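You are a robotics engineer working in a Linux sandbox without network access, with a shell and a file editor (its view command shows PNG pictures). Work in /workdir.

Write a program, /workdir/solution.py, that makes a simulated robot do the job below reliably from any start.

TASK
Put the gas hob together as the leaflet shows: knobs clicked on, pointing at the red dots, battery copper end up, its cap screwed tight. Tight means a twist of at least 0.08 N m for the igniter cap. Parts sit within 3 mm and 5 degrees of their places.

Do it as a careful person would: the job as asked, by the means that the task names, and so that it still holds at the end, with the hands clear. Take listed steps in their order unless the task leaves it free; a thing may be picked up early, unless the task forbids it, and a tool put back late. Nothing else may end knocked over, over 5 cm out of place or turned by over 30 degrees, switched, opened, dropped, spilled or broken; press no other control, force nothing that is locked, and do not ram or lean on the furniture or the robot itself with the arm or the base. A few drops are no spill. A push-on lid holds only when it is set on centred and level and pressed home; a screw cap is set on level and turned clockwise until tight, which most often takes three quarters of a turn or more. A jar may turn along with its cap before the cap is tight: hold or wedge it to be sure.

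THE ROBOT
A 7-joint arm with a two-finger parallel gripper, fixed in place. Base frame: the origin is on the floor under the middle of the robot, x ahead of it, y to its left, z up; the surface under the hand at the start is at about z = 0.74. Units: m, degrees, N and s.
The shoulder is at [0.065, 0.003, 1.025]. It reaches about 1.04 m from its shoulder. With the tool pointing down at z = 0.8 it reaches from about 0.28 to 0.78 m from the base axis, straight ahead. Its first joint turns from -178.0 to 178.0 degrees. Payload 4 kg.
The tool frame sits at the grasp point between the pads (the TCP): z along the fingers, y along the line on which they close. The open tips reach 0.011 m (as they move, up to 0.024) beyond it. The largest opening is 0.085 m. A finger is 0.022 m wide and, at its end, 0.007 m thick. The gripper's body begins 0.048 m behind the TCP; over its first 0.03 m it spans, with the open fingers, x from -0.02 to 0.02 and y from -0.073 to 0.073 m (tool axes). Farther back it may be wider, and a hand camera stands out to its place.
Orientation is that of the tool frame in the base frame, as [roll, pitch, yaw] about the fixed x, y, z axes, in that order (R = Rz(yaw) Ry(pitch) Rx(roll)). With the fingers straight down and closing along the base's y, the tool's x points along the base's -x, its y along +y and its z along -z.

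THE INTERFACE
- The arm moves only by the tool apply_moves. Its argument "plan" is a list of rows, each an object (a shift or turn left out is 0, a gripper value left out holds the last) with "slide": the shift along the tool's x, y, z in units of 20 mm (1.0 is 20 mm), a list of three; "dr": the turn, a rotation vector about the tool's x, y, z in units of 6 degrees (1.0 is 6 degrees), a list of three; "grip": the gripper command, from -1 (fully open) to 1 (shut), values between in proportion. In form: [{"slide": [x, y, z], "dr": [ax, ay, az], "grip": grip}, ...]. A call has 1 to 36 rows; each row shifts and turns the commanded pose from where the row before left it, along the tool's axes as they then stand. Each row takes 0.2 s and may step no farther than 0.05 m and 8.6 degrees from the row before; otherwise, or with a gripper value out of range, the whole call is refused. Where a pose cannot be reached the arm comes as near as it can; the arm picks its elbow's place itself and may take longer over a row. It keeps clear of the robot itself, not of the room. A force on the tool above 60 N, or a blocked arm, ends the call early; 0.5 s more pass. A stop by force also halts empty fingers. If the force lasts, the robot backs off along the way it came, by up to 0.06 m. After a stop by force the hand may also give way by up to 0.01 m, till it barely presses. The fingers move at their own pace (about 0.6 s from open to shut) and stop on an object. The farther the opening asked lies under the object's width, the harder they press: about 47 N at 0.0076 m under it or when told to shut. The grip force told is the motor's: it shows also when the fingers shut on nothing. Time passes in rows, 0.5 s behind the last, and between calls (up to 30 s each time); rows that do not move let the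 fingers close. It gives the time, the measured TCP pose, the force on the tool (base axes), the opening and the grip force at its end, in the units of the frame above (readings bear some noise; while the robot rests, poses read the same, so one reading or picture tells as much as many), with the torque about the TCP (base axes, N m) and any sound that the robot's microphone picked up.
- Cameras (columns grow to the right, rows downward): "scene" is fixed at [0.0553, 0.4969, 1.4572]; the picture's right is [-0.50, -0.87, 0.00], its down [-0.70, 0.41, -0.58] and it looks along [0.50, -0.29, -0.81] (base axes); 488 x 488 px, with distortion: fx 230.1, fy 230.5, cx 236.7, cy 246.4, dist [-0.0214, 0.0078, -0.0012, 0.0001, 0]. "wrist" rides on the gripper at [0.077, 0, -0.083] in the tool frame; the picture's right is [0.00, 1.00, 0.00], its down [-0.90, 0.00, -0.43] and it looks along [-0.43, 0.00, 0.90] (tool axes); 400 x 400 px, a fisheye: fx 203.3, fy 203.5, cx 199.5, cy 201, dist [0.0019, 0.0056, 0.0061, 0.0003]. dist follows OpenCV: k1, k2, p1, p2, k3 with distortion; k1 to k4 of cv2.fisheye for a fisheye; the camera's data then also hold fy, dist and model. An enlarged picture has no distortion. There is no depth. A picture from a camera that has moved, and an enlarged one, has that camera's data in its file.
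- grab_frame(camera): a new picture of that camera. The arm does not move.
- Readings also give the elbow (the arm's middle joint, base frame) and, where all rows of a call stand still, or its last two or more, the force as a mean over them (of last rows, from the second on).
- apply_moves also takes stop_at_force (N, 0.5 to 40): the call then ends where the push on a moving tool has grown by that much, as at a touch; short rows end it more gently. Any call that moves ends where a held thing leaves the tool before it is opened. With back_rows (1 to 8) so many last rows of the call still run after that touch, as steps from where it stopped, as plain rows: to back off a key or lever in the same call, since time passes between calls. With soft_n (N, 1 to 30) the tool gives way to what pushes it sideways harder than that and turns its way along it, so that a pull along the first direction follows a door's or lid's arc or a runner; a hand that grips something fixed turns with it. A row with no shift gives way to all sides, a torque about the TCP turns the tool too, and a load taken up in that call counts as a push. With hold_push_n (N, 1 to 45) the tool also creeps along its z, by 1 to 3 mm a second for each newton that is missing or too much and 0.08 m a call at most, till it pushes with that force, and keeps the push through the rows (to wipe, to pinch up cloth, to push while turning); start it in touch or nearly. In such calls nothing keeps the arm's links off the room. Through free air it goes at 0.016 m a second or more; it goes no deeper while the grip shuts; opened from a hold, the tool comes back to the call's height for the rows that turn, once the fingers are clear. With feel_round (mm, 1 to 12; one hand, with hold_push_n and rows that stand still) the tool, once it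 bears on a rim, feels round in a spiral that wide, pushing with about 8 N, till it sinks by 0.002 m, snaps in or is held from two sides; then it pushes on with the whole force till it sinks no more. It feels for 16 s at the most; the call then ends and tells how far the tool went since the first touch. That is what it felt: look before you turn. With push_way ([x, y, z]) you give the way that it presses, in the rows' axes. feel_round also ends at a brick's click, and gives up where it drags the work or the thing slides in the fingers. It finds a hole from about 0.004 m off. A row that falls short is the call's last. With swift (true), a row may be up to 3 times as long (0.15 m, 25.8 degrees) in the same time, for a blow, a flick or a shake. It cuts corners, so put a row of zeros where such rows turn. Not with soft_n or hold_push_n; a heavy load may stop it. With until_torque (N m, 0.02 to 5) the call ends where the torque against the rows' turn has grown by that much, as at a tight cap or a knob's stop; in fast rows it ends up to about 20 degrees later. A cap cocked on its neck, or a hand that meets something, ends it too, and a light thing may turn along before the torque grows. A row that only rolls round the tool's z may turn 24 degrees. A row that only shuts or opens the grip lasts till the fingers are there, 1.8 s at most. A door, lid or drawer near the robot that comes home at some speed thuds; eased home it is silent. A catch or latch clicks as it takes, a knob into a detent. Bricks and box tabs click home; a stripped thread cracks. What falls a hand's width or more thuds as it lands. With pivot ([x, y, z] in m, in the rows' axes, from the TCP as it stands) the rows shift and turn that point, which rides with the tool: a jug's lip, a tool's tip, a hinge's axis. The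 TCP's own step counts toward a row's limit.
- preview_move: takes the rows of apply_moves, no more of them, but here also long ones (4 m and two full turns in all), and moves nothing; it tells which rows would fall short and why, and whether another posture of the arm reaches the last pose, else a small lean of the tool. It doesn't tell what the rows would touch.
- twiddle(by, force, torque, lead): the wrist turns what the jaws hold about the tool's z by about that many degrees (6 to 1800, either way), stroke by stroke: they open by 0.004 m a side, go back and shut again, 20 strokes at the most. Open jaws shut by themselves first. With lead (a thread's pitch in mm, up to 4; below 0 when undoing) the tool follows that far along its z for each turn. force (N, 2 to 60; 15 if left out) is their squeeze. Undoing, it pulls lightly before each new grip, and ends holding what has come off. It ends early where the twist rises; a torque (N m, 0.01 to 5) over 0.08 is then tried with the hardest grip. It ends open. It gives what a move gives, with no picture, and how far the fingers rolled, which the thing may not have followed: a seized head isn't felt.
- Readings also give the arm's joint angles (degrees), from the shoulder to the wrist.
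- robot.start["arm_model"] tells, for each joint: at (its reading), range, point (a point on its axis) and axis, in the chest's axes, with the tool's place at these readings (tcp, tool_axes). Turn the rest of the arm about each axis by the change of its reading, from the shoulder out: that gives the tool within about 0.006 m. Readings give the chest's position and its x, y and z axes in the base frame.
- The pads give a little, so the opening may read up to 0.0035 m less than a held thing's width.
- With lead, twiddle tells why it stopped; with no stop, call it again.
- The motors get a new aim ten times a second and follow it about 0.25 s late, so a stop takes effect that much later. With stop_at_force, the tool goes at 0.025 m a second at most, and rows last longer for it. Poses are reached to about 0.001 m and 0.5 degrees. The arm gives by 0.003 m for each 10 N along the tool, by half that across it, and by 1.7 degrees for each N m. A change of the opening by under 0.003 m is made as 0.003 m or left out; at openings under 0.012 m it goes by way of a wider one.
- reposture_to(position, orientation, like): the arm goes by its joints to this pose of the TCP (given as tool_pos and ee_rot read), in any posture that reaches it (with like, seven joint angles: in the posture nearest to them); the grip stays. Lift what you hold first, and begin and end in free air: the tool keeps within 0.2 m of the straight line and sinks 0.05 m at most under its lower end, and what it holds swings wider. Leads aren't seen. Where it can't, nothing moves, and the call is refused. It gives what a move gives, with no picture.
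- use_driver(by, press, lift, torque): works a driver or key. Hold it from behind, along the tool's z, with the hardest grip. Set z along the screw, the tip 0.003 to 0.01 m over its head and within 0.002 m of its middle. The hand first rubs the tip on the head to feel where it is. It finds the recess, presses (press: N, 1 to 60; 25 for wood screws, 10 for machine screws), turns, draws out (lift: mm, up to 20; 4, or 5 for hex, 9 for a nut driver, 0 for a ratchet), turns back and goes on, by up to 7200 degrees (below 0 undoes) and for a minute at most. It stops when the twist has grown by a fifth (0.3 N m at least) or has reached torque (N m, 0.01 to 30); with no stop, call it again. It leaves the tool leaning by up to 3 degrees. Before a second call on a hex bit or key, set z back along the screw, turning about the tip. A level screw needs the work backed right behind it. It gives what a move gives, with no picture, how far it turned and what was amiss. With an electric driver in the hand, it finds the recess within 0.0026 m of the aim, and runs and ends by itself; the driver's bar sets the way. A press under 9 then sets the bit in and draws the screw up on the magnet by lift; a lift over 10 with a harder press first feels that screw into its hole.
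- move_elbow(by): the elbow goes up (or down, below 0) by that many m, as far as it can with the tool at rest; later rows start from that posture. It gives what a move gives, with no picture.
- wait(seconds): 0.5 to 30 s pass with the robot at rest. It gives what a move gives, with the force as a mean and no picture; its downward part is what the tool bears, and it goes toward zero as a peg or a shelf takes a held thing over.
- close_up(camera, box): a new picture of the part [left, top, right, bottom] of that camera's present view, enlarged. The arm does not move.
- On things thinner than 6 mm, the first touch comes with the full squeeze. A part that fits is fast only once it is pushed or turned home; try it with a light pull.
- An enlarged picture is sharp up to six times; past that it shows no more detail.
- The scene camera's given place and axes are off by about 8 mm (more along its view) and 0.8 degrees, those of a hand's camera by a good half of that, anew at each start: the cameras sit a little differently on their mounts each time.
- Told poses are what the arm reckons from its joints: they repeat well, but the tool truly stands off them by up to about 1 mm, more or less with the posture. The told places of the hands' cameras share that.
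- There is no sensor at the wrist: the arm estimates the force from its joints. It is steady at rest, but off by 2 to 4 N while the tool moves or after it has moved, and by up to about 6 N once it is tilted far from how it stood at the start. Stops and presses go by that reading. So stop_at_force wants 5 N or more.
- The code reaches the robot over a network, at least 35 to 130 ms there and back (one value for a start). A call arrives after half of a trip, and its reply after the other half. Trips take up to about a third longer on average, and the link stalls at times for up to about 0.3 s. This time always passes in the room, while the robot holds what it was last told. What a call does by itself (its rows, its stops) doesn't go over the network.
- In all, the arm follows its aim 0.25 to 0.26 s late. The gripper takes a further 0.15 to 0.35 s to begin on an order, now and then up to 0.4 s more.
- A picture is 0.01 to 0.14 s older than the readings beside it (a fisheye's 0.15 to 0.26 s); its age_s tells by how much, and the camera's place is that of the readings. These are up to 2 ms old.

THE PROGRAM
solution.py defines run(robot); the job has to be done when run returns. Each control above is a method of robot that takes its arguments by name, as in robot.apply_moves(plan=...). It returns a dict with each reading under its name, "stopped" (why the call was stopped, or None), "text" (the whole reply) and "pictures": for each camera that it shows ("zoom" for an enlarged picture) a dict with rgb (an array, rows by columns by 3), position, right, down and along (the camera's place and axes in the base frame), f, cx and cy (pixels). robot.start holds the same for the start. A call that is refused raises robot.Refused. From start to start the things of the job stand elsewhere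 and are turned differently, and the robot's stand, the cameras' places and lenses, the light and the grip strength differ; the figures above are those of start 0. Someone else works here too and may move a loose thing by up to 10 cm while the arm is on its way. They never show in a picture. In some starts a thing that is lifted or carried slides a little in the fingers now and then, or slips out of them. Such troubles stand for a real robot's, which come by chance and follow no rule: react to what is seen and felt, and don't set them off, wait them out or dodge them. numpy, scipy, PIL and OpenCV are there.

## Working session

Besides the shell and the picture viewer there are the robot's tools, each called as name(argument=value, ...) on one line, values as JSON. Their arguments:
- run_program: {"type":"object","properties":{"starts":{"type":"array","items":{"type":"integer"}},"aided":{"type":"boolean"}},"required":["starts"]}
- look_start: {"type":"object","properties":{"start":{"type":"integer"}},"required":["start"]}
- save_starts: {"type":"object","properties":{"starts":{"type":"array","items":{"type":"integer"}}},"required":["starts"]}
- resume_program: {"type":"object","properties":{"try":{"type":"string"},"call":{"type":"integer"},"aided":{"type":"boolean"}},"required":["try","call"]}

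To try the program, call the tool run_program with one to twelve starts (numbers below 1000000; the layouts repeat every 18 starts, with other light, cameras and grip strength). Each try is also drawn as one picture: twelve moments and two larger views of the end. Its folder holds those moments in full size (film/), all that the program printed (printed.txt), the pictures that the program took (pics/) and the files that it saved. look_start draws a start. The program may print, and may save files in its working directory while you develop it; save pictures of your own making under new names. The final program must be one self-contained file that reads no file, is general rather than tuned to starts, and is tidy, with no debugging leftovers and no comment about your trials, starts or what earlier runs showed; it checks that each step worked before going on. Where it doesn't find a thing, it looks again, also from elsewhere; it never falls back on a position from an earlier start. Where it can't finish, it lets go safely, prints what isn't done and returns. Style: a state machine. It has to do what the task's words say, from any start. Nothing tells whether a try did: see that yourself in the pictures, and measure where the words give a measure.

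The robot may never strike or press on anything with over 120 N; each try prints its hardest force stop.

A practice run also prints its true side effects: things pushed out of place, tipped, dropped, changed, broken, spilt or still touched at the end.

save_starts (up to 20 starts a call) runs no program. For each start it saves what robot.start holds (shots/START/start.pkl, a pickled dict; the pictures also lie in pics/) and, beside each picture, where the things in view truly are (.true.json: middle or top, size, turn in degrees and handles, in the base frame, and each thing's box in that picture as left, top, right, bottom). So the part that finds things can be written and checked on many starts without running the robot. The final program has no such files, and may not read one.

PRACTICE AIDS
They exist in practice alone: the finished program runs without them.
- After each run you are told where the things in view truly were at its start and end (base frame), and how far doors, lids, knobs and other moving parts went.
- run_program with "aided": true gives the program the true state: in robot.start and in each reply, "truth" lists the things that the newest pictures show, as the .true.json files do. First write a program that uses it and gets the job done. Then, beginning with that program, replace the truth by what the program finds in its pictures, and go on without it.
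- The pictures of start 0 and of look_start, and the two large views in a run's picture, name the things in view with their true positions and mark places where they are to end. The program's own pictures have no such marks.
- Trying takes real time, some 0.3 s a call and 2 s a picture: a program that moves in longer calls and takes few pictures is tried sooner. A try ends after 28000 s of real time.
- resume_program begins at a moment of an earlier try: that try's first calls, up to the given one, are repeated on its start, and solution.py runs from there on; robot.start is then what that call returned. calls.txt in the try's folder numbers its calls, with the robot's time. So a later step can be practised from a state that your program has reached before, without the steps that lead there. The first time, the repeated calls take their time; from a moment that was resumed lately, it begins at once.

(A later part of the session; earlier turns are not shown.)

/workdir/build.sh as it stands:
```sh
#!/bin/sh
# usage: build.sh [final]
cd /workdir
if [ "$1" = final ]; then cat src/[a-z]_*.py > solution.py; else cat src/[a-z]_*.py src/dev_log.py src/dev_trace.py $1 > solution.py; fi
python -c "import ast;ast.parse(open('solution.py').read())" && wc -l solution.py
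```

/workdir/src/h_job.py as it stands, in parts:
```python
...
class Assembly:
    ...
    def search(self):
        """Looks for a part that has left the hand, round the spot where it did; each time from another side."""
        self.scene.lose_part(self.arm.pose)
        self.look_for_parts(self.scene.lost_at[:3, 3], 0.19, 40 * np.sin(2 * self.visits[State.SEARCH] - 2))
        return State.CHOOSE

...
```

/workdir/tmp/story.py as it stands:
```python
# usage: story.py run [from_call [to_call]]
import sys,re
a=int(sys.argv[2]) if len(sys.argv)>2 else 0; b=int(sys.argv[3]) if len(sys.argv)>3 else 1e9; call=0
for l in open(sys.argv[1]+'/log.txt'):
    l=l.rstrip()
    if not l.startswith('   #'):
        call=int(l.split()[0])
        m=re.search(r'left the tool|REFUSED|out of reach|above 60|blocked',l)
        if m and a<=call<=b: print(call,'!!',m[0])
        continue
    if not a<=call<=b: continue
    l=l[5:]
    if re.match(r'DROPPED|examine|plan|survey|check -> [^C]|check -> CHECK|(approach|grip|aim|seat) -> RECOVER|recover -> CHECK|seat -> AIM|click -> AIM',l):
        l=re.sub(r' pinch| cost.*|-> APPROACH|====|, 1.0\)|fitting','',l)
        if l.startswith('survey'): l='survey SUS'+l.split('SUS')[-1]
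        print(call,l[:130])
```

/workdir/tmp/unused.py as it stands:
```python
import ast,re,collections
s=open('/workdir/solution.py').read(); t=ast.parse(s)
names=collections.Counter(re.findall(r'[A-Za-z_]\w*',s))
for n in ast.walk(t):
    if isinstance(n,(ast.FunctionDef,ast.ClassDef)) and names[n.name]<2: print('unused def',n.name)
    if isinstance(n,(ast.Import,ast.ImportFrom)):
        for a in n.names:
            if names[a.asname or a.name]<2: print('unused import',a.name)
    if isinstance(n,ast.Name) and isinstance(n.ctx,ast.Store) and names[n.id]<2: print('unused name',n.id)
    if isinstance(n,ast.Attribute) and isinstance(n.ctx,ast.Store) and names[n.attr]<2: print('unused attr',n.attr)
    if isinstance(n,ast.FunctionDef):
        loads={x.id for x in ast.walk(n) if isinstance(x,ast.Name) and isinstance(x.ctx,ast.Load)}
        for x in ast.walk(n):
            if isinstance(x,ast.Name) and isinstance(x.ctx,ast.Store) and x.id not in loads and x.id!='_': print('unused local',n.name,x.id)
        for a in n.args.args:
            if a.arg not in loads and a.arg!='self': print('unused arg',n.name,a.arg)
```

```bash
cd /workdir; python tmp/story.py runs/051_start113 | tail -40
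```

```text
7 examine -> PLAN 16.3s ('trivet', 104, 180, 0.263, -0.283, 0.74, 0.8)
7 plan  2.4s  trivet/103 at [0.263, -0.283, 0.74]  False w43.6 yaw180 lean 0
24 examine -> PLAN 16.4s ('trivet', 104, 180, 0.44, -0.401, 0.74, 0.8)
24 plan  0.3s  trivet/103 at [0.44, -0.401, 0.74]  False w43.6 yaw0 lean 50
29 !! left the tool
39 examine -> PLAN 15.1s ('trivet', 104, 180, 0.44, -0.402, 0.74, 0.8)
39 plan  0.3s  trivet/103 at [0.44, -0.402, 0.74]  False w43.6 yaw0 lean 50
58 examine -> PLAN 15.1s ('trivet', 0, 0, 0.37, -0.41, 0.74
58 plan  0.3s  trivet at [0.37, -0.41, 0.74]  True w56 yaw0 lean 0
```

View /workdir/runs/051_start113/film.png

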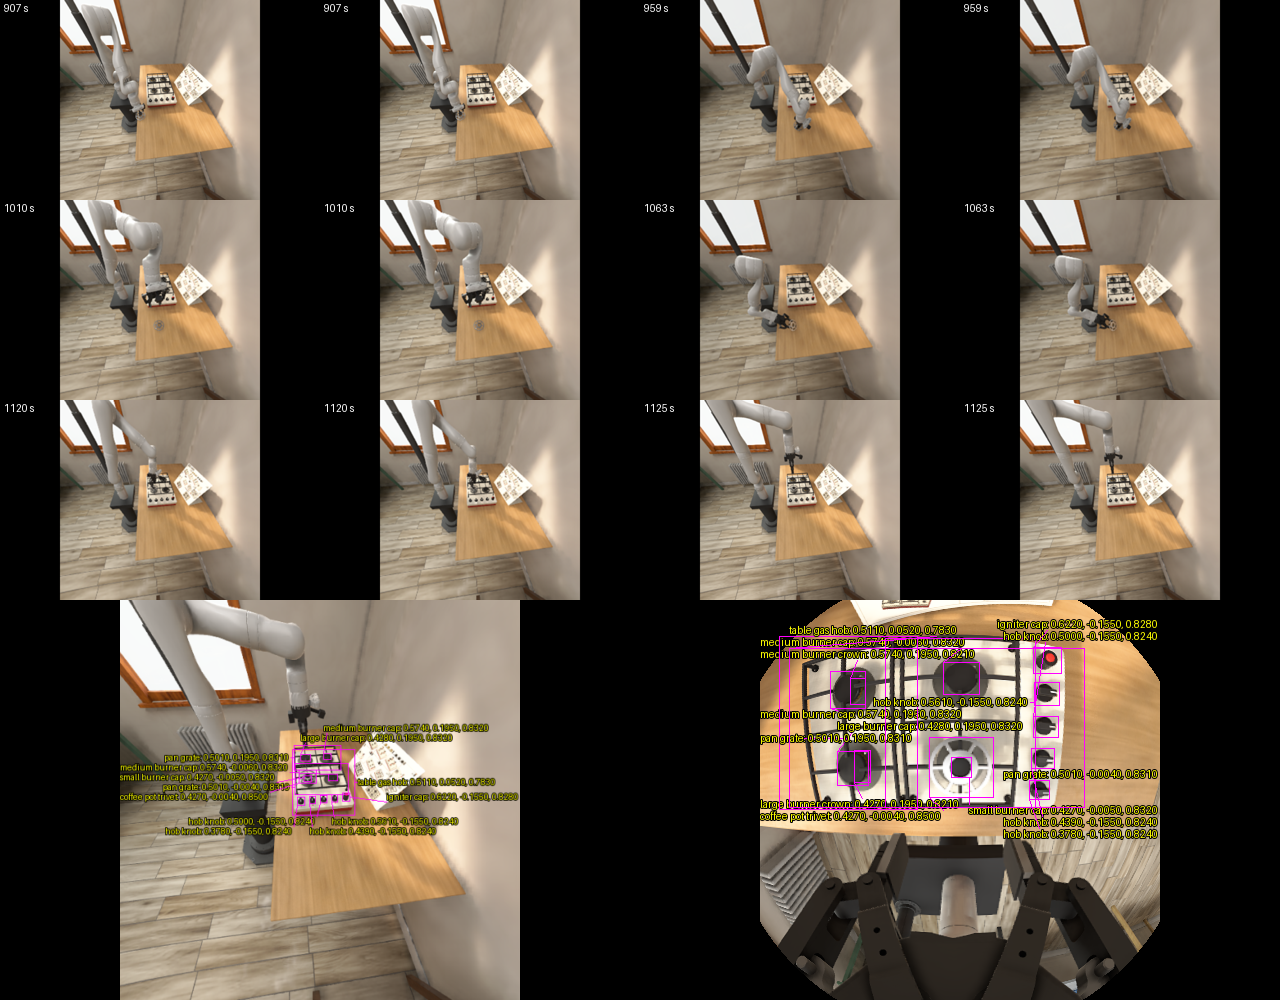

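```bash
cd /workdir; ./build.sh final; awk 'length>120' solution.py; python tmp/unused.py; python -m pyflakes solution.py 2>/dev/null; grep -n "open(\|np.load\|np.save\|imwrite\|truth\|print(" solution.py; grep -n "#" solution.py | grep -v "# ---" ; cp solution.py old/solution_052.py; rm -rf old/src_052; cp -r src old/src_052; md5sum solution.py
```

```text
1616 solution.py
650:    def in_the_open(cells):
661:    bare = in_the_open(on_ground & (np.indices(on_ground.shape) % 5 == 0).all(axis=0))
667:    odd = in_the_open(on_ground & ((np.linalg.norm(tints - np.median(tints[bare], axis=0), axis=-1) > 0.06)
1295:        print("Not done: " + ", ".join(step.kind.name for step in left) if left else "The hob is put together.")
1555:            print(f"The {self.part.kind.name} has slipped out of the fingers.")
202:# The hob's frame: the middle of its top plate, x to the back, y away from the knobs.
714:    all_over: bool = False     # whether the colour shows however the part lies
732:    spare: float = 16      # how much wider than the part the fingers open
734:    back: float = 0        # how far behind the part's middle they close
736:    cost: float = 0        # how much less it is liked than the part's best pinch
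737:    drop: float = 0        # how far over its place the part is when the fingertips meet the seat
753:    settles: float = 0     # the greatest tilt from which the part settles upright by itself
754:    collar: bool = False   # whether it lies under a wide top, which the fingertips can't pass
761:    face: float            # the height of the face by which it is found (millimetres)
762:    period: int            # the turn after which it is the same again; 0 if it is round
768:    stance: float = 0      # the opening at which the fingertips stand on it, not in its bore (millimetres)
769:    righting: float = 0    # for a fallen part, the turn about y that sets it up
831:    entry: float           # the height at which the part first meets its seat
834:    rest: float = 0        # the height at which it rests until it is fastened
970:    grasp: np.ndarray      # the tool's pose in the part's frame
973:    way: list              # the tool's poses while it carries the part
1070:        self.lost_at = None                       # where the next step's part has left the hand
1071:        self.suspects, self.examined = [], []     # what may be that part; where it is not
1147:            # A fallen part may pass for a part of another kind, but then that kind has one too many.
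1255:# How often a state may come up for one step before the job is given up.
f9de089cd15658c22c25538d1fa9ad7c  solution.py
```

run_program(starts=[118,119,120,121,122,123])

```text
start 118: the program ran to its end; ended at 786 s after 292 calls; force stops 0; side effects: none; picture: runs/052_start118/film.png
truly, at the start (base frame, m): large burner crown middle [0.338, 0.28, 0.749], turned -68.0 degrees; large burner cap middle [0.37, -0.46, 0.747], turned -175.0 degrees; medium burner crown middle [0.305, 0.425, 0.749], turned -65.0 degrees; medium burner cap middle [0.427, -0.357, 0.747], turned -86.0 degrees; small burner crown middle [0.3, 0.179, 0.749], turned -8.0 degrees; small burner cap middle [0.285, -0.332, 0.747], turned -123.0 degrees; medium burner crown middle [0.485, 0.476, 0.749], turned 7.0 degrees; medium burner cap middle [0.292, -0.435, 0.747], turned 89.0 degrees; pan grate middle [0.657, 0.324, 0.761], turned -87.0 degrees; pan grate middle [0.627, -0.442, 0.761], turned -90.0 degrees; coffee pot trivet middle [0.356, -0.646, 0.746], turned 112.0 degrees; igniter battery middle [0.422, -0.52, 0.765], turned 124.0 degrees; hob knob middle [0.394, 0.372, 0.751], turned -107.0 degrees; hob knob middle [0.467, 0.405, 0.751], turned -68.0 degrees; hob knob middle [0.378, 0.548, 0.751], turned 160.0 degrees; hob knob middle [0.567, 0.528, 0.751], turned 90.0 degrees
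truly, at the end (base frame, m): large burner cap middle [0.428, 0.095, 0.832], turned -100.0 degrees; medium burner crown middle [0.572, -0.105, 0.821], turned -139.0 degrees; medium burner cap middle [0.574, 0.095, 0.832], turned -11.0 degrees; small burner cap middle [0.428, -0.105, 0.832], turned -108.0 degrees; medium burner crown middle [0.573, 0.095, 0.821], turned -23.0 degrees; medium burner cap middle [0.573, -0.105, 0.832], turned 134.0 degrees; pan grate middle [0.5, 0.095, 0.831], turned -90.0 degrees; pan grate middle [0.501, -0.105, 0.831], turned -90.0 degrees; coffee pot trivet middle [0.426, -0.105, 0.85], turned 150.0 degrees; hob knob middle [0.561, -0.255, 0.824], turned -90.0 degrees; hob knob middle [0.5, -0.255, 0.824], turned -90.0 degrees; hob knob middle [0.378, -0.255, 0.824], turned -90.0 degrees; hob knob middle [0.439, -0.255, 0.824], turned -90.0 degrees; igniter cap middle [0.622, -0.255, 0.828], turned 53.0 degrees; table gas hob middle [0.511, -0.047, 0.783], turned -90.0 degrees
The hob is put together.

start 119: the program ran to its end; ended at 845 s after 307 calls; force stops 0; side effects: none; picture: runs/052_start119/film.png
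truly, at the start (base frame, m): large burner crown middle [0.238, 0.444, 0.749], turned 167.0 degrees; large burner cap middle [0.38, -0.32, 0.747], turned -126.0 degrees; medium burner crown middle [0.228, 0.27, 0.749], turned 24.0 degrees; medium burner cap middle [0.386, -0.211, 0.747], turned -103.0 degrees; small burner crown middle [0.364, 0.526, 0.749], turned -38.0 degrees; small burner cap middle [0.256, -0.211, 0.747], turned -114.0 degrees; medium burner crown middle [0.328, 0.408, 0.749], turned 146.0 degrees; medium burner cap middle [0.256, -0.363, 0.747], turned -154.0 degrees; pan grate middle [0.57, 0.496, 0.761], turned -80.0 degrees; pan grate middle [0.644, -0.295, 0.761], turned -83.0 degrees; coffee pot trivet middle [0.316, -0.531, 0.746], turned -88.0 degrees; igniter battery middle [0.576, -0.502, 0.765], turned -22.0 degrees; hob knob middle [0.3, 0.622, 0.751], turned 161.0 degrees; hob knob middle [0.32, 0.686, 0.751], turned -172.0 degrees; hob knob middle [0.274, 0.535, 0.751], turned 152.0 degrees; hob knob middle [0.517, 0.655, 0.751], turned -31.0 degrees
truly, at the end (base frame, m): large burner crown middle [0.377, 0.245, 0.821], turned 107.0 degrees; large burner cap middle [0.377, 0.245, 0.832], turned -36.0 degrees; medium burner crown middle [0.523, 0.045, 0.821], turned -79.0 degrees; medium burner cap middle [0.523, 0.245, 0.832], turned -13.0 degrees; small burner crown middle [0.377, 0.045, 0.821], turned -81.0 degrees; small burner cap middle [0.377, 0.045, 0.832], turned -39.0 degrees; medium burner crown middle [0.522, 0.245, 0.821], turned 101.0 degrees; medium burner cap middle [0.524, 0.045, 0.832], turned -94.0 degrees; pan grate middle [0.45, 0.246, 0.831], turned -90.0 degrees; pan grate middle [0.45, 0.046,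 0.831], turned -90.0 degrees; coffee pot trivet middle [0.378, 0.045, 0.85], turned 30.0 degrees; hob knob middle [0.45, -0.105, 0.824], turned -90.0 degrees; hob knob middle [0.328, -0.105, 0.824], turned -90.0 degrees; hob knob middle [0.511, -0.105, 0.824], turned -90.0 degrees; hob knob middle [0.389, -0.105, 0.824], turned -90.0 degrees; igniter cap middle [0.572, -0.105, 0.828], turned 171.0 degrees
The hob is put together.

start 120: the program ran to its end; ended at 942 s after 341 calls; force stops 0; side effects: none; picture: runs/052_start120/film.png
truly, at the start (base frame, m): large burner crown middle [0.441, 0.607, 0.749], turned 107.0 degrees; large burner cap middle [0.456, -0.412, 0.747], turned -103.0 degrees; medium burner crown middle [0.344, 0.613, 0.749], turned -74.0 degrees; medium burner cap middle [0.275, -0.266, 0.747], turned -93.0 degrees; small burner crown middle [0.305, 0.536, 0.749], turned 113.0 degrees; small burner cap middle [0.279, -0.384, 0.747], turned 123.0 degrees; medium burner crown middle [0.286, 0.128, 0.749], turned 107.0 degrees; medium burner cap middle [0.404, -0.322, 0.747], turned -147.0 degrees; pan grate middle [0.714, 0.481, 0.761], turned -153.0 degrees; pan grate middle [0.677, -0.418, 0.761], turned -72.0 degrees; coffee pot trivet middle [0.342, -0.53, 0.746], turned 100.0 degrees; igniter battery middle [0.523, -0.605, 0.765], turned 16.0 degrees; hob knob middle [0.376, 0.371, 0.751], turned -102.0 degrees; hob knob middle [0.304, 0.401, 0.751], turned -113.0 degrees; hob knob middle [0.479, 0.361, 0.751], turned -33.0 degrees; hob knob middle [0.405, 0.499, 0.751], turned -66.0 degrees
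truly, at the end (base frame, m): large burner crown middle [0.426, 0.145, 0.821], turned 62.0 degrees; large burner cap middle [0.426, 0.145, 0.832], turned -57.0 degrees; medium burner crown middle [0.574, -0.055, 0.821], turned -129.0 degrees; medium burner cap middle [0.573, -0.056, 0.832], turned -63.0 degrees; small burner crown middle [0.428, -0.055, 0.821], turned 41.0 degrees; small burner cap middle [0.428, -0.055, 0.832], turned -173.0 degrees; medium burner crown middle [0.573, 0.145, 0.821], turned 122.0 degrees; medium burner cap middle [0.573, 0.145, 0.832], turned -87.0 degrees; pan grate middle [0.501, 0.146, 0.831], turned -90.0 degrees; pan grate middle [0.501, -0.056, 0.831], turned -90.0 degrees; coffee pot trivet middle [0.428, -0.055, 0.85], turned 150.0 degrees; hob knob middle [0.5, -0.205, 0.824], turned -90.0 degrees; hob knob middle [0.439, -0.205, 0.824], turned -90.0 degrees; hob knob middle [0.561, -0.205, 0.824], turned -90.0 degrees; hob knob middle [0.378, -0.205, 0.824], turned -90.0 degrees; igniter cap middle [0.622, -0.205, 0.828], turned -7.0 degrees
The hob is put together.

start 121: the program ran to its end; ended at 766 s after 290 calls; force stops 0; side effects: none; picture: runs/052_start121/film.png
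truly, at the start (base frame, m): large burner crown middle [0.276, 0.198, 0.749], turned 174.0 degrees; large burner cap middle [0.385, -0.422, 0.747], turned -81.0 degrees; medium burner crown middle [0.376, 0.322, 0.749], turned -38.0 degrees; medium burner cap middle [0.47, -0.321, 0.747], turned -104.0 degrees; small burner crown middle [0.283, 0.308, 0.749], turned -18.0 degrees; small burner cap middle [0.359, -0.296, 0.747], turned 99.0 degrees; medium burner crown middle [0.391, 0.616, 0.749], turned 13.0 degrees; medium burner cap middle [0.293, -0.402, 0.747], turned -18.0 degrees; pan grate middle [0.584, 0.384, 0.761], turned -93.0 degrees; pan grate middle [0.677, -0.378, 0.761], turned -85.0 degrees; coffee pot trivet middle [0.335, -0.593, 0.746], turned -22.0 degrees; igniter battery middle [0.513, -0.512, 0.765], turned -151.0 degrees; hob knob middle [0.307, 0.577, 0.751], turned -18.0 degrees; hob knob middle [0.382, 0.445, 0.751], turned 113.0 degrees; hob knob middle [0.371, 0.543, 0.751], turned 4.0 degrees; hob knob middle [0.493, 0.599, 0.751], turned 4.0 degrees
truly, at the end (base frame, m): large burner crown middle [0.427, 0.145, 0.821], turned 161.0 degrees; large burner cap middle [0.427, 0.145, 0.832], turned -21.0 degrees; medium burner crown middle [0.573, 0.146, 0.821], turned -66.0 degrees; medium burner cap middle [0.574, 0.145, 0.832], turned -44.0 degrees; small burner crown middle [0.426, -0.055, 0.821], turned -94.0 degrees; small burner cap middle [0.426, -0.055, 0.832], turned 158.0 degrees; medium burner cap middle [0.574, -0.055, 0.832], turned 42.0 degrees; pan grate middle [0.5, 0.146, 0.831], turned -90.0 degrees; pan grate middle [0.5, -0.055, 0.831], turned -90.0 degrees; coffee pot trivet middle [0.427, -0.055, 0.85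], turned 29.0 degrees; hob knob middle [0.439, -0.205, 0.824], turned -90.0 degrees; hob knob middle [0.561, -0.205, 0.824], turned -90.0 degrees; hob knob middle [0.5, -0.205, 0.824], turned -90.0 degrees; hob knob middle [0.378, -0.205, 0.824], turned -91.0 degrees; igniter cap middle [0.622, -0.205, 0.828], turned -154.0 degrees; table gas hob middle [0.511, 0.003, 0.783], turned -90.0 degrees
The hob is put together.

start 122: the program ran to its end; ended at 880 s after 321 calls; force stops 0; side effects: none; picture: runs/052_start122/film.png
truly, at the start (base frame, m): large burner crown middle [0.361, 0.668, 0.749], turned 111.0 degrees; large burner cap middle [0.455, -0.376, 0.747], turned -104.0 degrees; medium burner crown middle [0.437, 0.409, 0.749], turned -86.0 degrees; medium burner cap middle [0.413, -0.292, 0.747], turned -92.0 degrees; small burner crown middle [0.336, 0.214, 0.749], turned -128.0 degrees; small burner cap middle [0.337, -0.205, 0.747], turned 33.0 degrees; medium burner crown middle [0.352, 0.421, 0.749], turned 107.0 degrees; medium burner cap middle [0.335, -0.335, 0.747], turned -173.0 degrees; pan grate middle [0.74, 0.459, 0.761], turned -90.0 degrees; pan grate middle [0.665, -0.337, 0.761], turned -91.0 degrees; coffee pot trivet middle [0.422, -0.547, 0.746], turned 7.0 degrees; igniter battery middle [0.548, -0.489, 0.765], turned 1.0 degrees; hob knob middle [0.328, 0.579, 0.751], turned -158.0 degrees; hob knob middle [0.511, 0.384, 0.751], turned -88.0 degrees; hob knob middle [0.599, 0.625, 0.751], turned -62.0 degrees; hob knob middle [0.444, 0.61, 0.751], turned 179.0 degrees
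truly, at the end (base frame, m): large burner crown middle [0.476, 0.195, 0.821], turned 67.0 degrees; large burner cap middle [0.477, 0.195, 0.832], turned -29.0 degrees; medium burner crown middle [0.623, 0.195, 0.821], turned -115.0 degrees; medium burner cap middle [0.622, 0.196, 0.832], turned -32.0 degrees; small burner crown middle [0.478, -0.005, 0.821], turned -144.0 degrees; small burner cap middle [0.477, -0.005, 0.832], turned 48.0 degrees; medium burner cap middle [0.623, -0.005, 0.832], turned -128.0 degrees; pan grate middle [0.55, 0.195, 0.831], turned -90.0 degrees; pan grate middle [0.551, -0.004, 0.831], turned -90.0 degrees; coffee pot trivet middle [0.477, -0.005, 0.85], turned 30.0 degrees; hob knob middle [0.55, -0.155, 0.824], turned -90.0 degrees; hob knob middle [0.611, -0.155, 0.824], turned -90.0 degrees; hob knob middle [0.428, -0.155, 0.824], turned -90.0 degrees; hob knob middle [0.489, -0.155, 0.824], turned -90.0 degrees; igniter cap middle [0.672, -0.155, 0.828], turned 89.0 degrees; table gas hob middle [0.561, 0.053, 0.783], turned -90.0 degrees
The trivet has slipped out of the fingers.
The hob is put together.

start 123: the program ran to its end; ended at 779 s after 279 calls; force stops 0; side effects: none; picture: runs/052_start123/film.png
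truly, at the start (base frame, m): large burner crown middle [0.353, 0.416, 0.749], turned -123.0 degrees; large burner cap middle [0.395, -0.36, 0.747], turned -90.0 degrees; medium burner crown middle [0.545, 0.488, 0.749], turned -173.0 degrees; medium burner cap middle [0.408, -0.275, 0.747], turned 100.0 degrees; small burner crown middle [0.327, 0.64, 0.749], turned 73.0 degrees; small burner cap middle [0.312, -0.292, 0.747], turned 14.0 degrees; medium burner crown middle [0.534, 0.391, 0.749], turned -3.0 degrees; medium burner cap middle [0.313, -0.378, 0.747], turned 170.0 degrees; pan grate middle [0.738, 0.49, 0.761], turned -163.0 degrees; pan grate middle [0.605, -0.34, 0.761], turned -90.0 degrees; coffee pot trivet middle [0.35, -0.544, 0.746], turned -136.0 degrees; igniter battery middle [0.43, -0.441, 0.765], turned -179.0 degrees; hob knob middle [0.274, 0.468, 0.751], turned -160.0 degrees; hob knob middle [0.457, 0.459, 0.751], turned -168.0 degrees; hob knob middle [0.339, 0.534, 0.751], turned -63.0 degrees; hob knob middle [0.503, 0.592, 0.751], turned -6.0 degrees
truly, at the end (base frame, m): large burner crown middle [0.427, 0.196, 0.821], turned -168.0 degrees; large burner cap middle [0.428, 0.196, 0.832], turned -15.0 degrees; medium burner cap middle [0.573, 0.195, 0.832], turned 145.0 degrees; small burner crown middle [0.426, -0.004, 0.821], turned 14.0 degrees; small burner cap middle [0.427, -0.005, 0.832], turned 59.0 degrees; medium burner crown middle [0.573, 0.195, 0.821], turned -33.0 degrees; medium burner cap middle [0.574, -0.006, 0.832], turned -131.0 degrees; pan grate middle [0.5, 0.196, 0.831], turned -90.0 degrees; pan grate middle [0.501, -0.005, 0.831], turned -90.0 degrees; coffee pot trivet middle [0.428, -0.005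, 0.85], turned -91.0 degrees; hob knob middle [0.5, -0.155, 0.824], turned -91.0 degrees; hob knob middle [0.561, -0.155, 0.824], turned -90.0 degrees; hob knob middle [0.439, -0.155, 0.824], turned -90.0 degrees; hob knob middle [0.378, -0.155, 0.824], turned -90.0 degrees; igniter cap middle [0.622, -0.155, 0.828], turned -42.0 degrees; table gas hob middle [0.511, 0.053, 0.783], turned -90.0 degrees
The hob is put together.
```

```bash
cd /workdir; md5sum solution.py; ls runs/052_start122; head -5 runs/052_start122/calls.txt
```

```text
f9de089cd15658c22c25538d1fa9ad7c  solution.py
calls.txt
film
film.png
pics
printed.txt
solution.py
1 7.0 s reposture_to
2 7.1 s close_up
3 10.6 s apply_moves
4 10.8 s close_up
5 13.6 s apply_moves
```

run_program(starts=[124,125,126,127,128,129])

```text
start 124: the program ran to its end; ended at 797 s after 305 calls; force stops 0; side effects: none; picture: runs/053_start124/film.png
truly, at the start (base frame, m): large burner crown middle [0.33, 0.325, 0.749], turned -144.0 degrees; large burner cap middle [0.458, -0.387, 0.747], turned 178.0 degrees; medium burner crown middle [0.431, 0.314, 0.749], turned -17.0 degrees; medium burner cap middle [0.329, -0.178, 0.747], turned -89.0 degrees; small burner crown middle [0.331, 0.583, 0.749], turned -43.0 degrees; small burner cap middle [0.458, -0.298, 0.747], turned -106.0 degrees; medium burner crown middle [0.339, 0.009, 0.749], turned -22.0 degrees; medium burner cap middle [0.367, -0.377, 0.747], turned -128.0 degrees; pan grate middle [0.689, 0.371, 0.761], turned -89.0 degrees; pan grate middle [0.665, -0.397, 0.761], turned -91.0 degrees; coffee pot trivet middle [0.399, -0.523, 0.746], turned 52.0 degrees; igniter battery middle [0.476, -0.622, 0.765], turned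 147.0 degrees; hob knob middle [0.412, 0.433, 0.751], turned -59.0 degrees; hob knob middle [0.438, 0.603, 0.751], turned -138.0 degrees; hob knob middle [0.529, 0.542, 0.751], turned 109.0 degrees; hob knob middle [0.483, 0.463, 0.751], turned 76.0 degrees
truly, at the end (base frame, m): large burner crown middle [0.477, 0.145, 0.821], turned -175.0 degrees; large burner cap middle [0.478, 0.145, 0.832], turned -122.0 degrees; medium burner crown middle [0.623, 0.146, 0.821], turned -64.0 degrees; medium burner cap middle [0.623, 0.145, 0.832], turned -45.0 degrees; small burner crown middle [0.478, -0.055, 0.821], turned -117.0 degrees; small burner cap middle [0.477, -0.055, 0.832], turned -45.0 degrees; medium burner crown middle [0.623, -0.055, 0.821], turned -22.0 degrees; medium burner cap middle [0.624, -0.055, 0.832], turned -82.0 degrees; pan grate middle [0.55, 0.145, 0.831], turned -90.0 degrees; pan grate middle [0.55, -0.055, 0.831], turned -90.0 degrees; coffee pot trivet middle [0.477, -0.055, 0.85], turned 91.0 degrees; hob knob middle [0.611, -0.205, 0.824], turned -90.0 degrees; hob knob middle [0.428, -0.205, 0.824], turned -90.0 degrees; hob knob middle [0.489, -0.205, 0.824], turned -90.0 degrees; hob knob middle [0.55, -0.205, 0.824], turned -90.0 degrees; igniter cap middle [0.672, -0.205, 0.828], turned -95.0 degrees
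The medium cap has slipped out of the fingers.
The hob is put together.

start 125: the program ran to its end; ended at 791 s after 295 calls; force stops 0; side effects: none; picture: runs/053_start125/film.png
truly, at the start (base frame, m): large burner crown middle [0.239, -0.147, 0.749], turned -8.0 degrees; large burner cap middle [0.354, -0.647, 0.747], turned -81.0 degrees; medium burner crown middle [0.287, 0.193, 0.749], turned -4.0 degrees; medium burner cap middle [0.354, -0.516, 0.747], turned -115.0 degrees; small burner crown middle [0.462, 0.33, 0.749], turned 71.0 degrees; small burner cap middle [0.224, -0.552, 0.747], turned 61.0 degrees; medium burner crown middle [0.458, 0.434, 0.749], turned -88.0 degrees; medium burner cap middle [0.256, -0.653, 0.747], turned -111.0 degrees; pan grate middle [0.555, 0.18, 0.761], turned -89.0 degrees; pan grate middle [0.581, -0.633, 0.761], turned -97.0 degrees; coffee pot trivet middle [0.271, -0.8, 0.746], turned -127.0 degrees; igniter battery middle [0.446, -0.805, 0.765], turned 127.0 degrees; hob knob middle [0.331, 0.337, 0.751], turned 152.0 degrees; hob knob middle [0.374, 0.451, 0.751], turned -33.0 degrees; hob knob middle [0.361, 0.251, 0.751], turned 31.0 degrees; hob knob middle [0.614, 0.407, 0.751], turned -124.0 degrees
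truly, at the end (base frame, m): large burner cap middle [0.378, -0.055, 0.832], turned -36.0 degrees; medium burner cap middle [0.523, -0.054, 0.832], turned -55.0 degrees; small burner cap middle [0.377, -0.256, 0.832], turned 90.0 degrees; medium burner crown middle [0.524, -0.255, 0.821], turned -163.0 degrees; medium burner cap middle [0.523, -0.255, 0.832], turned -66.0 degrees; pan grate middle [0.449, -0.055, 0.831], turned -90.0 degrees; pan grate middle [0.451, -0.255, 0.831], turned -90.0 degrees; coffee pot trivet middle [0.376, -0.255, 0.85], turned -30.0 degrees; hob knob middle [0.45, -0.405, 0.824], turned -89.0 degrees; hob knob middle [0.328, -0.405, 0.824], turned -89.0 degrees; hob knob middle [0.511, -0.405, 0.824], turned -90.0 degrees; hob knob middle [0.389, -0.405, 0.824], turned -90.0 degrees; igniter cap middle [0.572, -0.405, 0.828], turned 105.0 degrees; table gas hob middle [0.461, -0.197, 0.783], turned -90.0 degrees
The hob is put together.

start 126: the program ran to its end; ended at 817 s after 318 calls; force stops 0; side effects: none; picture: runs/053_start126/film.png
truly, at the start (base frame, m): large burner crown middle [0.282, 0.378, 0.749], turned 8.0 degrees; large burner cap middle [0.407, -0.358, 0.747], turned -2.0 degrees; medium burner crown middle [0.375, 0.481, 0.749], turned 31.0 degrees; medium burner cap middle [0.371, -0.261, 0.747], turned 2.0 degrees; small burner crown middle [0.281, 0.263, 0.749], turned -128.0 degrees; small burner cap middle [0.287, -0.296, 0.747], turned -7.0 degrees; medium burner crown middle [0.388, 0.379, 0.749], turned -96.0 degrees; medium burner cap middle [0.327, -0.368, 0.747], turned -99.0 degrees; pan grate middle [0.611, 0.427, 0.761], turned -92.0 degrees; pan grate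 middle [0.611, -0.332, 0.761], turned -87.0 degrees; coffee pot trivet middle [0.484, -0.545, 0.746], turned -70.0 degrees; igniter battery middle [0.39, -0.442, 0.765], turned 93.0 degrees; hob knob middle [0.275, 0.599, 0.751], turned -63.0 degrees; hob knob middle [0.354, 0.626, 0.751], turned -180.0 degrees; hob knob middle [0.537, 0.69, 0.751], turned -9.0 degrees; hob knob middle [0.599, 0.582, 0.751], turned 147.0 degrees
truly, at the end (base frame, m): large burner crown middle [0.428, 0.195, 0.821], turned -38.0 degrees; large burner cap middle [0.429, 0.195, 0.832], turned 58.0 degrees; medium burner cap middle [0.572, 0.196, 0.832], turned 77.0 degrees; small burner crown middle [0.427, -0.004, 0.821], turned -157.0 degrees; small burner cap middle [0.428, -0.005, 0.832], turned 54.0 degrees; medium burner crown middle [0.573, 0.196, 0.821], turned -127.0 degrees; medium burner cap middle [0.573, -0.005, 0.832], turned -39.0 degrees; pan grate middle [0.5, 0.195, 0.831], turned -90.0 degrees; pan grate middle [0.5, -0.005, 0.831], turned -90.0 degrees; coffee pot trivet middle [0.427, -0.006, 0.85], turned -31.0 degrees; hob knob middle [0.439, -0.155, 0.824], turned -90.0 degrees; hob knob middle [0.5, -0.155, 0.824], turned -90.0 degrees; hob knob middle [0.378, -0.155, 0.824], turned -90.0 degrees; hob knob middle [0.561, -0.155, 0.824], turned -90.0 degrees; igniter cap middle [0.622, -0.155, 0.828], turned 25.0 degrees; table gas hob middle [0.511, 0.053, 0.783], turned -90.0 degrees
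The hob is put together.

start 127: the program ran to its end; ended at 821 s after 304 calls; force stops 0; side effects: none; picture: runs/053_start127/film.png
truly, at the start (base frame, m): large burner crown middle [0.284, 0.404, 0.749], turned -46.0 degrees; large burner cap middle [0.418, -0.344, 0.747], turned -88.0 degrees; medium burner crown middle [0.259, 0.519, 0.749], turned -146.0 degrees; medium burner cap middle [0.459, -0.25, 0.747], turned -93.0 degrees; small burner crown middle [0.457, 0.466, 0.749], turned -155.0 degrees; small burner cap middle [0.326, -0.25, 0.747], turned -137.0 degrees; medium burner crown middle [0.43, 0.363, 0.749], turned -50.0 degrees; medium burner cap middle [0.32, -0.34, 0.747], turned 31.0 degrees; pan grate middle [0.699, 0.447, 0.761], turned -99.0 degrees; pan grate middle [0.705, -0.334, 0.761], turned -85.0 degrees; coffee pot trivet middle [0.32, -0.468, 0.746], turned 68.0 degrees; igniter battery middle [0.429, -0.448, 0.765], turned -2.0 degrees; hob knob middle [0.28, 0.599, 0.751], turned -20.0 degrees; hob knob middle [0.474, 0.604, 0.751], turned -103.0 degrees; hob knob middle [0.374, 0.694, 0.751], turned 6.0 degrees; hob knob middle [0.399, 0.585, 0.751], turned 32.0 degrees
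truly, at the end (base frame, m): large burner crown middle [0.427, 0.195, 0.821], turned -90.0 degrees; large burner cap middle [0.428, 0.195, 0.832], turned -13.0 degrees; medium burner cap middle [0.574, 0.194, 0.832], turned -3.0 degrees; small burner crown middle [0.427, -0.005, 0.821], turned 161.0 degrees; small burner cap middle [0.427, -0.005, 0.832], turned -62.0 degrees; medium burner crown middle [0.574, 0.194, 0.821], turned -97.0 degrees; medium burner cap middle [0.573, -0.005, 0.832], turned 91.0 degrees; pan grate middle [0.501, 0.195, 0.831], turned -90.0 degrees; pan grate middle [0.5, -0.005, 0.831], turned -90.0 degrees; coffee pot trivet middle [0.428, -0.005, 0.85], turned 91.0 degrees; hob knob middle [0.439, -0.155, 0.824], turned -90.0 degrees; hob knob middle [0.5, -0.155, 0.824], turned -90.0 degrees; hob knob middle [0.378, -0.155, 0.824], turned -89.0 degrees; hob knob middle [0.561, -0.155, 0.824], turned -89.0 degrees; igniter cap middle [0.622, -0.155, 0.828], turned -53.0 degrees; table gas hob middle [0.511, 0.052, 0.783], turned -90.0 degrees
The hob is put together.

start 128: the program ran to its end; ended at 790 s after 293 calls; force stops 0; side effects: none; picture: runs/053_start128/film.png
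truly, at the start (base frame, m): large burner crown middle [0.275, 0.228, 0.749], turned 177.0 degrees; large burner cap middle [0.367, -0.44, 0.747], turned -115.0 degrees; medium burner crown middle [0.263, 0.428, 0.749], turned -19.0 degrees; medium burner cap middle [0.346, -0.296, 0.747], turned -89.0 degrees; small burner crown middle [0.27, 0.319, 0.749], turned -114.0 degrees; small burner cap middle [0.292, -0.205, 0.747], turned 177.0 degrees; medium burner crown middle [0.341, 0.371, 0.749], turned -6.0 degrees; medium burner cap middle [0.272, -0.398, 0.747], turned 131.0 degrees; pan grate middle [0.618, 0.435, 0.761], turned -89.0 degrees; pan grate middle [0.627, -0.378, 0.761], turned -88.0 degrees; coffee pot trivet middle [0.333, -0.568, 0.746], turned -9.0 degrees; igniter battery middle [0.509, -0.504, 0.765], turned 121.0 degrees; hob knob middle [0.4, 0.489, 0.751], turned -79.0 degrees; hob knob middle [0.285, 0.58, 0.751], turned 33.0 degrees; hob knob middle [0.355, 0.545, 0.751], turned -175.0 degrees; hob knob middle [0.528, 0.628, 0.751], turned 103.0 degrees
truly, at the end (base frame, m): large burner crown middle [0.426, 0.145, 0.821], turned 162.0 degrees; large burner cap middle [0.426, 0.145, 0.832], turned -43.0 degrees; medium burner cap middle [0.573, 0.145, 0.832], turned 2.0 degrees; small burner crown middle [0.427, -0.055, 0.821], turned 176.0 degrees; small burner cap middle [0.427, -0.055, 0.832], turned 176.0 degrees; medium burner crown middle [0.574, 0.145, 0.821], turned -51.0 degrees; medium burner cap middle [0.573, -0.055, 0.832], turned -169.0 degrees; pan grate middle [0.5, 0.146, 0.831], turned -90.0 degrees; pan grate middle [0.5, -0.055, 0.831], turned -90.0 degrees; coffee pot trivet middle [0.428, -0.056, 0.85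], turned 29.0 degrees; hob knob middle [0.561, -0.205, 0.824], turned -90.0 degrees; hob knob middle [0.439, -0.205, 0.824], turned -90.0 degrees; hob knob middle [0.5, -0.205, 0.824], turned -90.0 degrees; hob knob middle [0.378, -0.205, 0.824], turned -89.0 degrees; igniter cap middle [0.622, -0.205, 0.828], turned -18.0 degrees; table gas hob middle [0.511, 0.003, 0.783], turned -90.0 degrees
The hob is put together.

start 129: the program ran to its end; ended at 838 s after 318 calls; force stops 0; side effects: none; picture: runs/053_start129/film.png
truly, at the start (base frame, m): large burner crown middle [0.226, 0.419, 0.749], turned 66.0 degrees; large burner cap middle [0.352, -0.336, 0.747], turned 177.0 degrees; medium burner crown middle [0.236, 0.542, 0.749], turned 165.0 degrees; medium burner cap middle [0.345, -0.253, 0.747], turned -111.0 degrees; small burner crown middle [0.22, 0.214, 0.749], turned -165.0 degrees; small burner cap middle [0.236, -0.17, 0.747], turned -91.0 degrees; medium burner crown middle [0.317, 0.429, 0.749], turned -62.0 degrees; medium burner cap middle [0.252, -0.274, 0.747], turned -94.0 degrees; pan grate middle [0.645, 0.504, 0.761], turned -80.0 degrees; pan grate middle [0.599, -0.291, 0.761], turned -98.0 degrees; coffee pot trivet middle [0.241, -0.403, 0.746], turned 1.0 degrees; igniter battery middle [0.499, -0.473, 0.765], turned -72.0 degrees; hob knob middle [0.216, 0.636, 0.751], turned 65.0 degrees; hob knob middle [0.377, 0.538, 0.751], turned 36.0 degrees; hob knob middle [0.354, 0.673, 0.751], turned -28.0 degrees; hob knob middle [0.547, 0.689, 0.751], turned 18.0 degrees
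truly, at the end (base frame, m): large burner crown middle [0.378, 0.245, 0.821], turned 4.0 degrees; large burner cap middle [0.379, 0.245, 0.832], turned -93.0 degrees; medium burner cap middle [0.524, 0.245, 0.832], turned -36.0 degrees; small burner crown middle [0.377, 0.045, 0.821], turned 165.0 degrees; small burner cap middle [0.377, 0.045, 0.832], turned -61.0 degrees; medium burner crown middle [0.524, 0.245, 0.821], turned -108.0 degrees; medium burner cap middle [0.524, 0.045, 0.832], turned -34.0 degrees; pan grate middle [0.451, 0.245, 0.831], turned -90.0 degrees; pan grate middle [0.451, 0.045, 0.831], turned -90.0 degrees; coffee pot trivet middle [0.378, 0.045, 0.85], turned 89.0 degrees; hob knob middle [0.45, -0.105, 0.824], turned -90.0 degrees; hob knob middle [0.511, -0.105, 0.824], turned -90.0 degrees; hob knob middle [0.389, -0.105, 0.824], turned -90.0 degrees; hob knob middle [0.328, -0.105, 0.824], turned -89.0 degrees; igniter cap middle [0.572, -0.105, 0.828], turned -7.0 degrees; table gas hob middle [0.461, 0.103, 0.783], turned -90.0 degrees
The hob is put together.
```

```bash
cd /workdir; md5sum solution.py runs/05[23]_start*/solution.py; for d in runs/05[23]_start*; do echo $d $(grep -c twiddle $d/calls.txt) twiddles, $(ls $d/pics/*.png | wc -l) pics; done; grep -n twiddle runs/053_start124/calls.txt; ls runs/053_start124/film
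```

```text
f9de089cd15658c22c25538d1fa9ad7c  solution.py
f9de089cd15658c22c25538d1fa9ad7c  runs/052_start118/solution.py
f9de089cd15658c22c25538d1fa9ad7c  runs/052_start119/solution.py
f9de089cd15658c22c25538d1fa9ad7c  runs/052_start120/solution.py
f9de089cd15658c22c25538d1fa9ad7c  runs/052_start121/solution.py
f9de089cd15658c22c25538d1fa9ad7c  runs/052_start122/solution.py
f9de089cd15658c22c25538d1fa9ad7c  runs/052_start123/solution.py
f9de089cd15658c22c25538d1fa9ad7c  runs/053_start124/solution.py
f9de089cd15658c22c25538d1fa9ad7c  runs/053_start125/solution.py
f9de089cd15658c22c25538d1fa9ad7c  runs/053_start126/solution.py
f9de089cd15658c22c25538d1fa9ad7c  runs/053_start127/solution.py
f9de089cd15658c22c25538d1fa9ad7c  runs/053_start128/solution.py
f9de089cd15658c22c25538d1fa9ad7c  runs/053_start129/solution.py
runs/052_start118 5 twiddles, 89 pics
runs/052_start119 4 twiddles, 94 pics
runs/052_start120 5 twiddles, 103 pics
runs/052_start121 4 twiddles, 89 pics
runs/052_start122 4 twiddles, 97 pics
runs/052_start123 4 twiddles, 85 pics
runs/053_start124 5 twiddles, 93 pics
runs/053_start125 4 twiddles, 90 pics
runs/053_start126 4 twiddles, 97 pics
runs/053_start127 4 twiddles, 93 pics
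runs/053_start128 4 twiddles, 89 pics
runs/053_start129 4 twiddles, 97 pics
192:192 450.5 s twiddle
193:193 484.7 s twiddle
194:194 519.3 s twiddle
195:195 531.9 s twiddle
196:196 543.6 s twiddle
00_0s.png
01_26s.png
02_56s.png
03_100s.png
04_126s.png
05_163s.png
06_211s.png
07_272s.png
08_347s.png
09_519s.png
10_649s.png
11_797s.png
```

View /workdir/runs/052_start122/film.png

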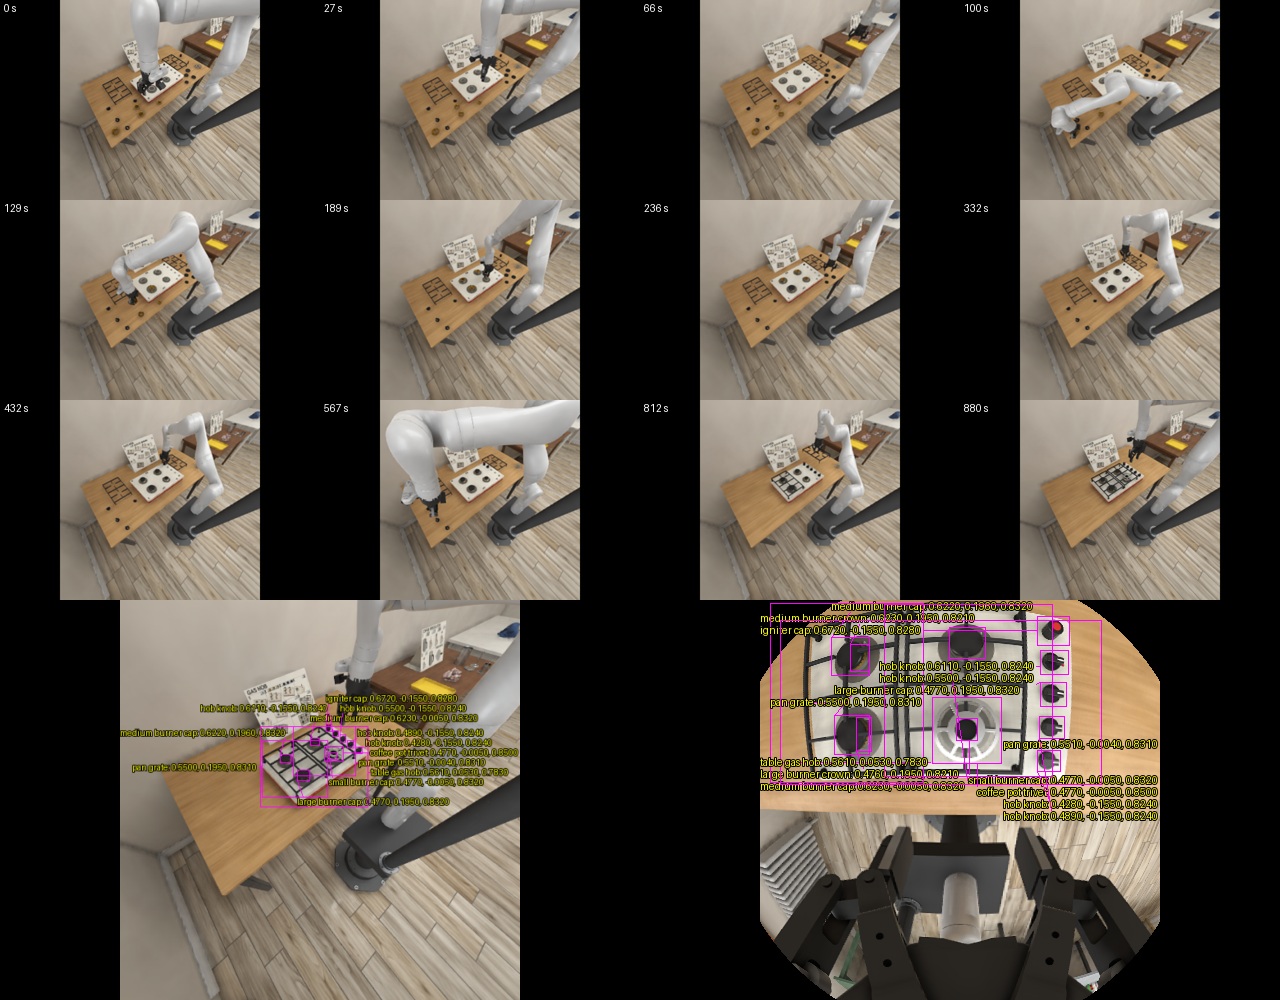

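View /workdir/runs/053_start124/film.png

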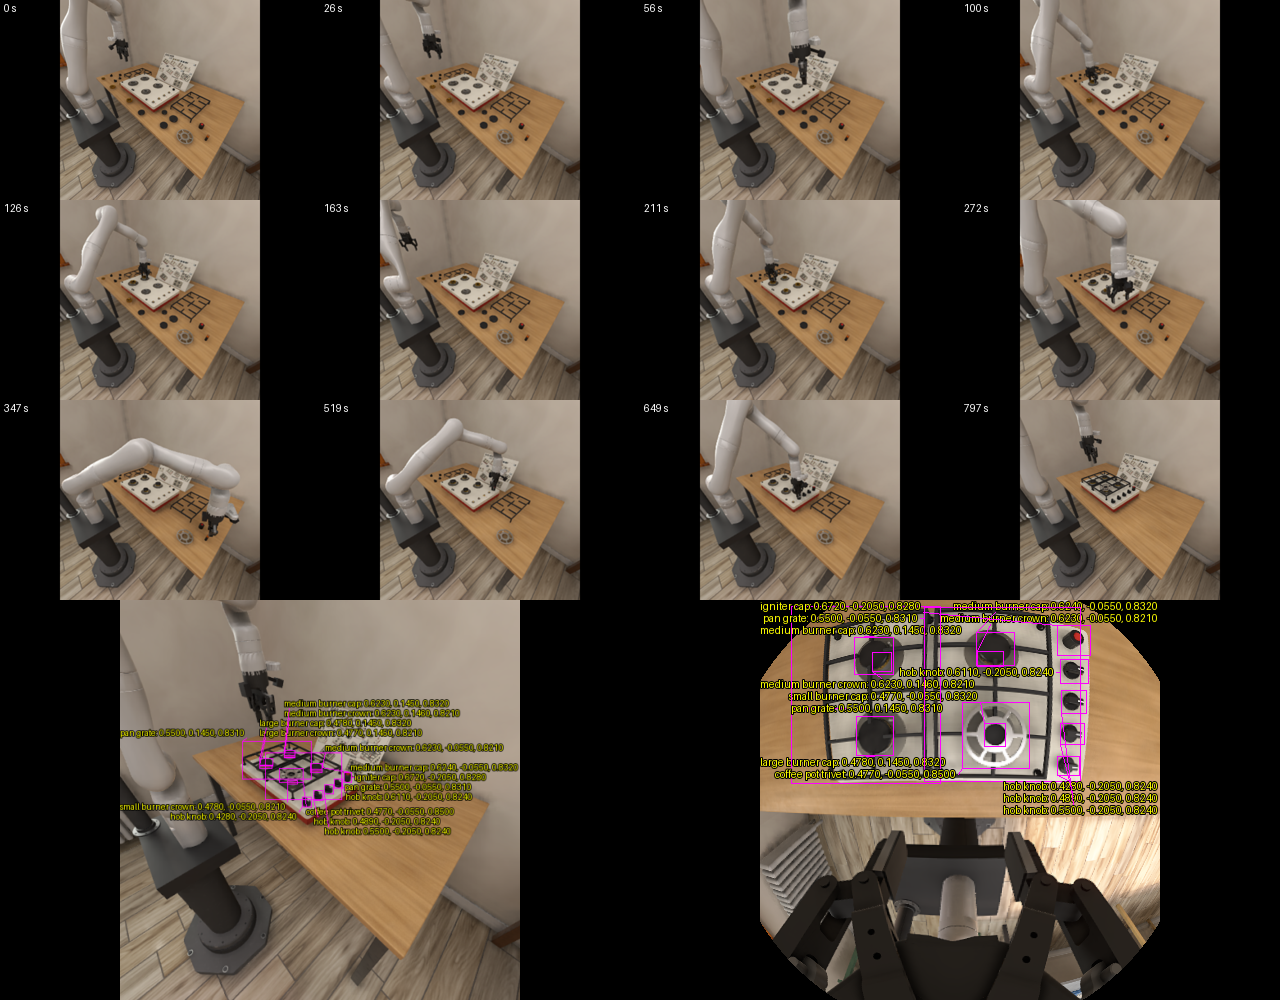

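```bash
cd /workdir; ls runs/053_start124/pics | sed -n 100,125p; cat runs/053_start124/pics/$(ls runs/053_start124/pics | grep json | sed -n 55p); cat > tmp/mont_bat.py <<'E'
import glob,re,json,numpy as np,cv2
tiles=[]
for d in sorted(glob.glob('/workdir/runs/05[23]_start*')):
    calls=[l.split() for l in open(d+'/calls.txt')]
    first=next(int(c[0]) for c in calls if c[-1]=='twiddle')
    pics=[p for p in sorted(glob.glob(d+'/pics/*zoom*.png')) if int(re.search(r'/(\d+)_[^/]*$',p)[1])<first]
    print(d,first,pics[-1][-20:])
    im=cv2.resize(cv2.imread(pics[-1]),(330,330)); cv2.putText(im,d[-3:],(5,22),0,0.7,(0,255,255),2); tiles.append(im)
cv2.imwrite('/workdir/tmp/battery_montage.png',np.vstack([np.hstack(tiles[i:i+4]) for i in range(0,12,4)]))
E
python tmp/mont_bat.py
```

```text
174_zoom.png
176_zoom.json
176_zoom.png
182_zoom.json
182_zoom.png
186_zoom.json
186_zoom.png
189_zoom.json
189_zoom.png
192_zoom.json
192_zoom.png
197_zoom.json
197_zoom.png
202_zoom.json
202_zoom.png
204_zoom.json
204_zoom.png
206_zoom.json
206_zoom.png
211_zoom.json
211_zoom.png
217_zoom.json
217_zoom.png
219_zoom.json
219_zoom.png
221_zoom.json
{"position": [0.5025, -0.6732, 0.9355], "right": [-0.869, -0.4948, -0.0031], "down": [-0.4777, 0.8372, 0.266], "along": [-0.1291, 0.2327, -0.9639], "f": 1099.1, "cx": 219.6, "cy": 148.9, "age_s": 0.174}/workdir/runs/052_start118 177 18/pics/175_zoom.png
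/workdir/runs/052_start119 179 19/pics/174_zoom.png
/workdir/runs/052_start120 226 20/pics/225_zoom.png
/workdir/runs/052_start121 178 21/pics/176_zoom.png
/workdir/runs/052_start122 178 22/pics/176_zoom.png
/workdir/runs/052_start123 165 23/pics/161_zoom.png
/workdir/runs/053_start124 192 24/pics/189_zoom.png
/workdir/runs/053_start125 182 25/pics/181_zoom.png
/workdir/runs/053_start126 178 26/pics/176_zoom.png
/workdir/runs/053_start127 190 27/pics/189_zoom.png
/workdir/runs/053_start128 180 28/pics/178_zoom.png
/workdir/runs/053_start129 165 29/pics/160_zoom.png
```

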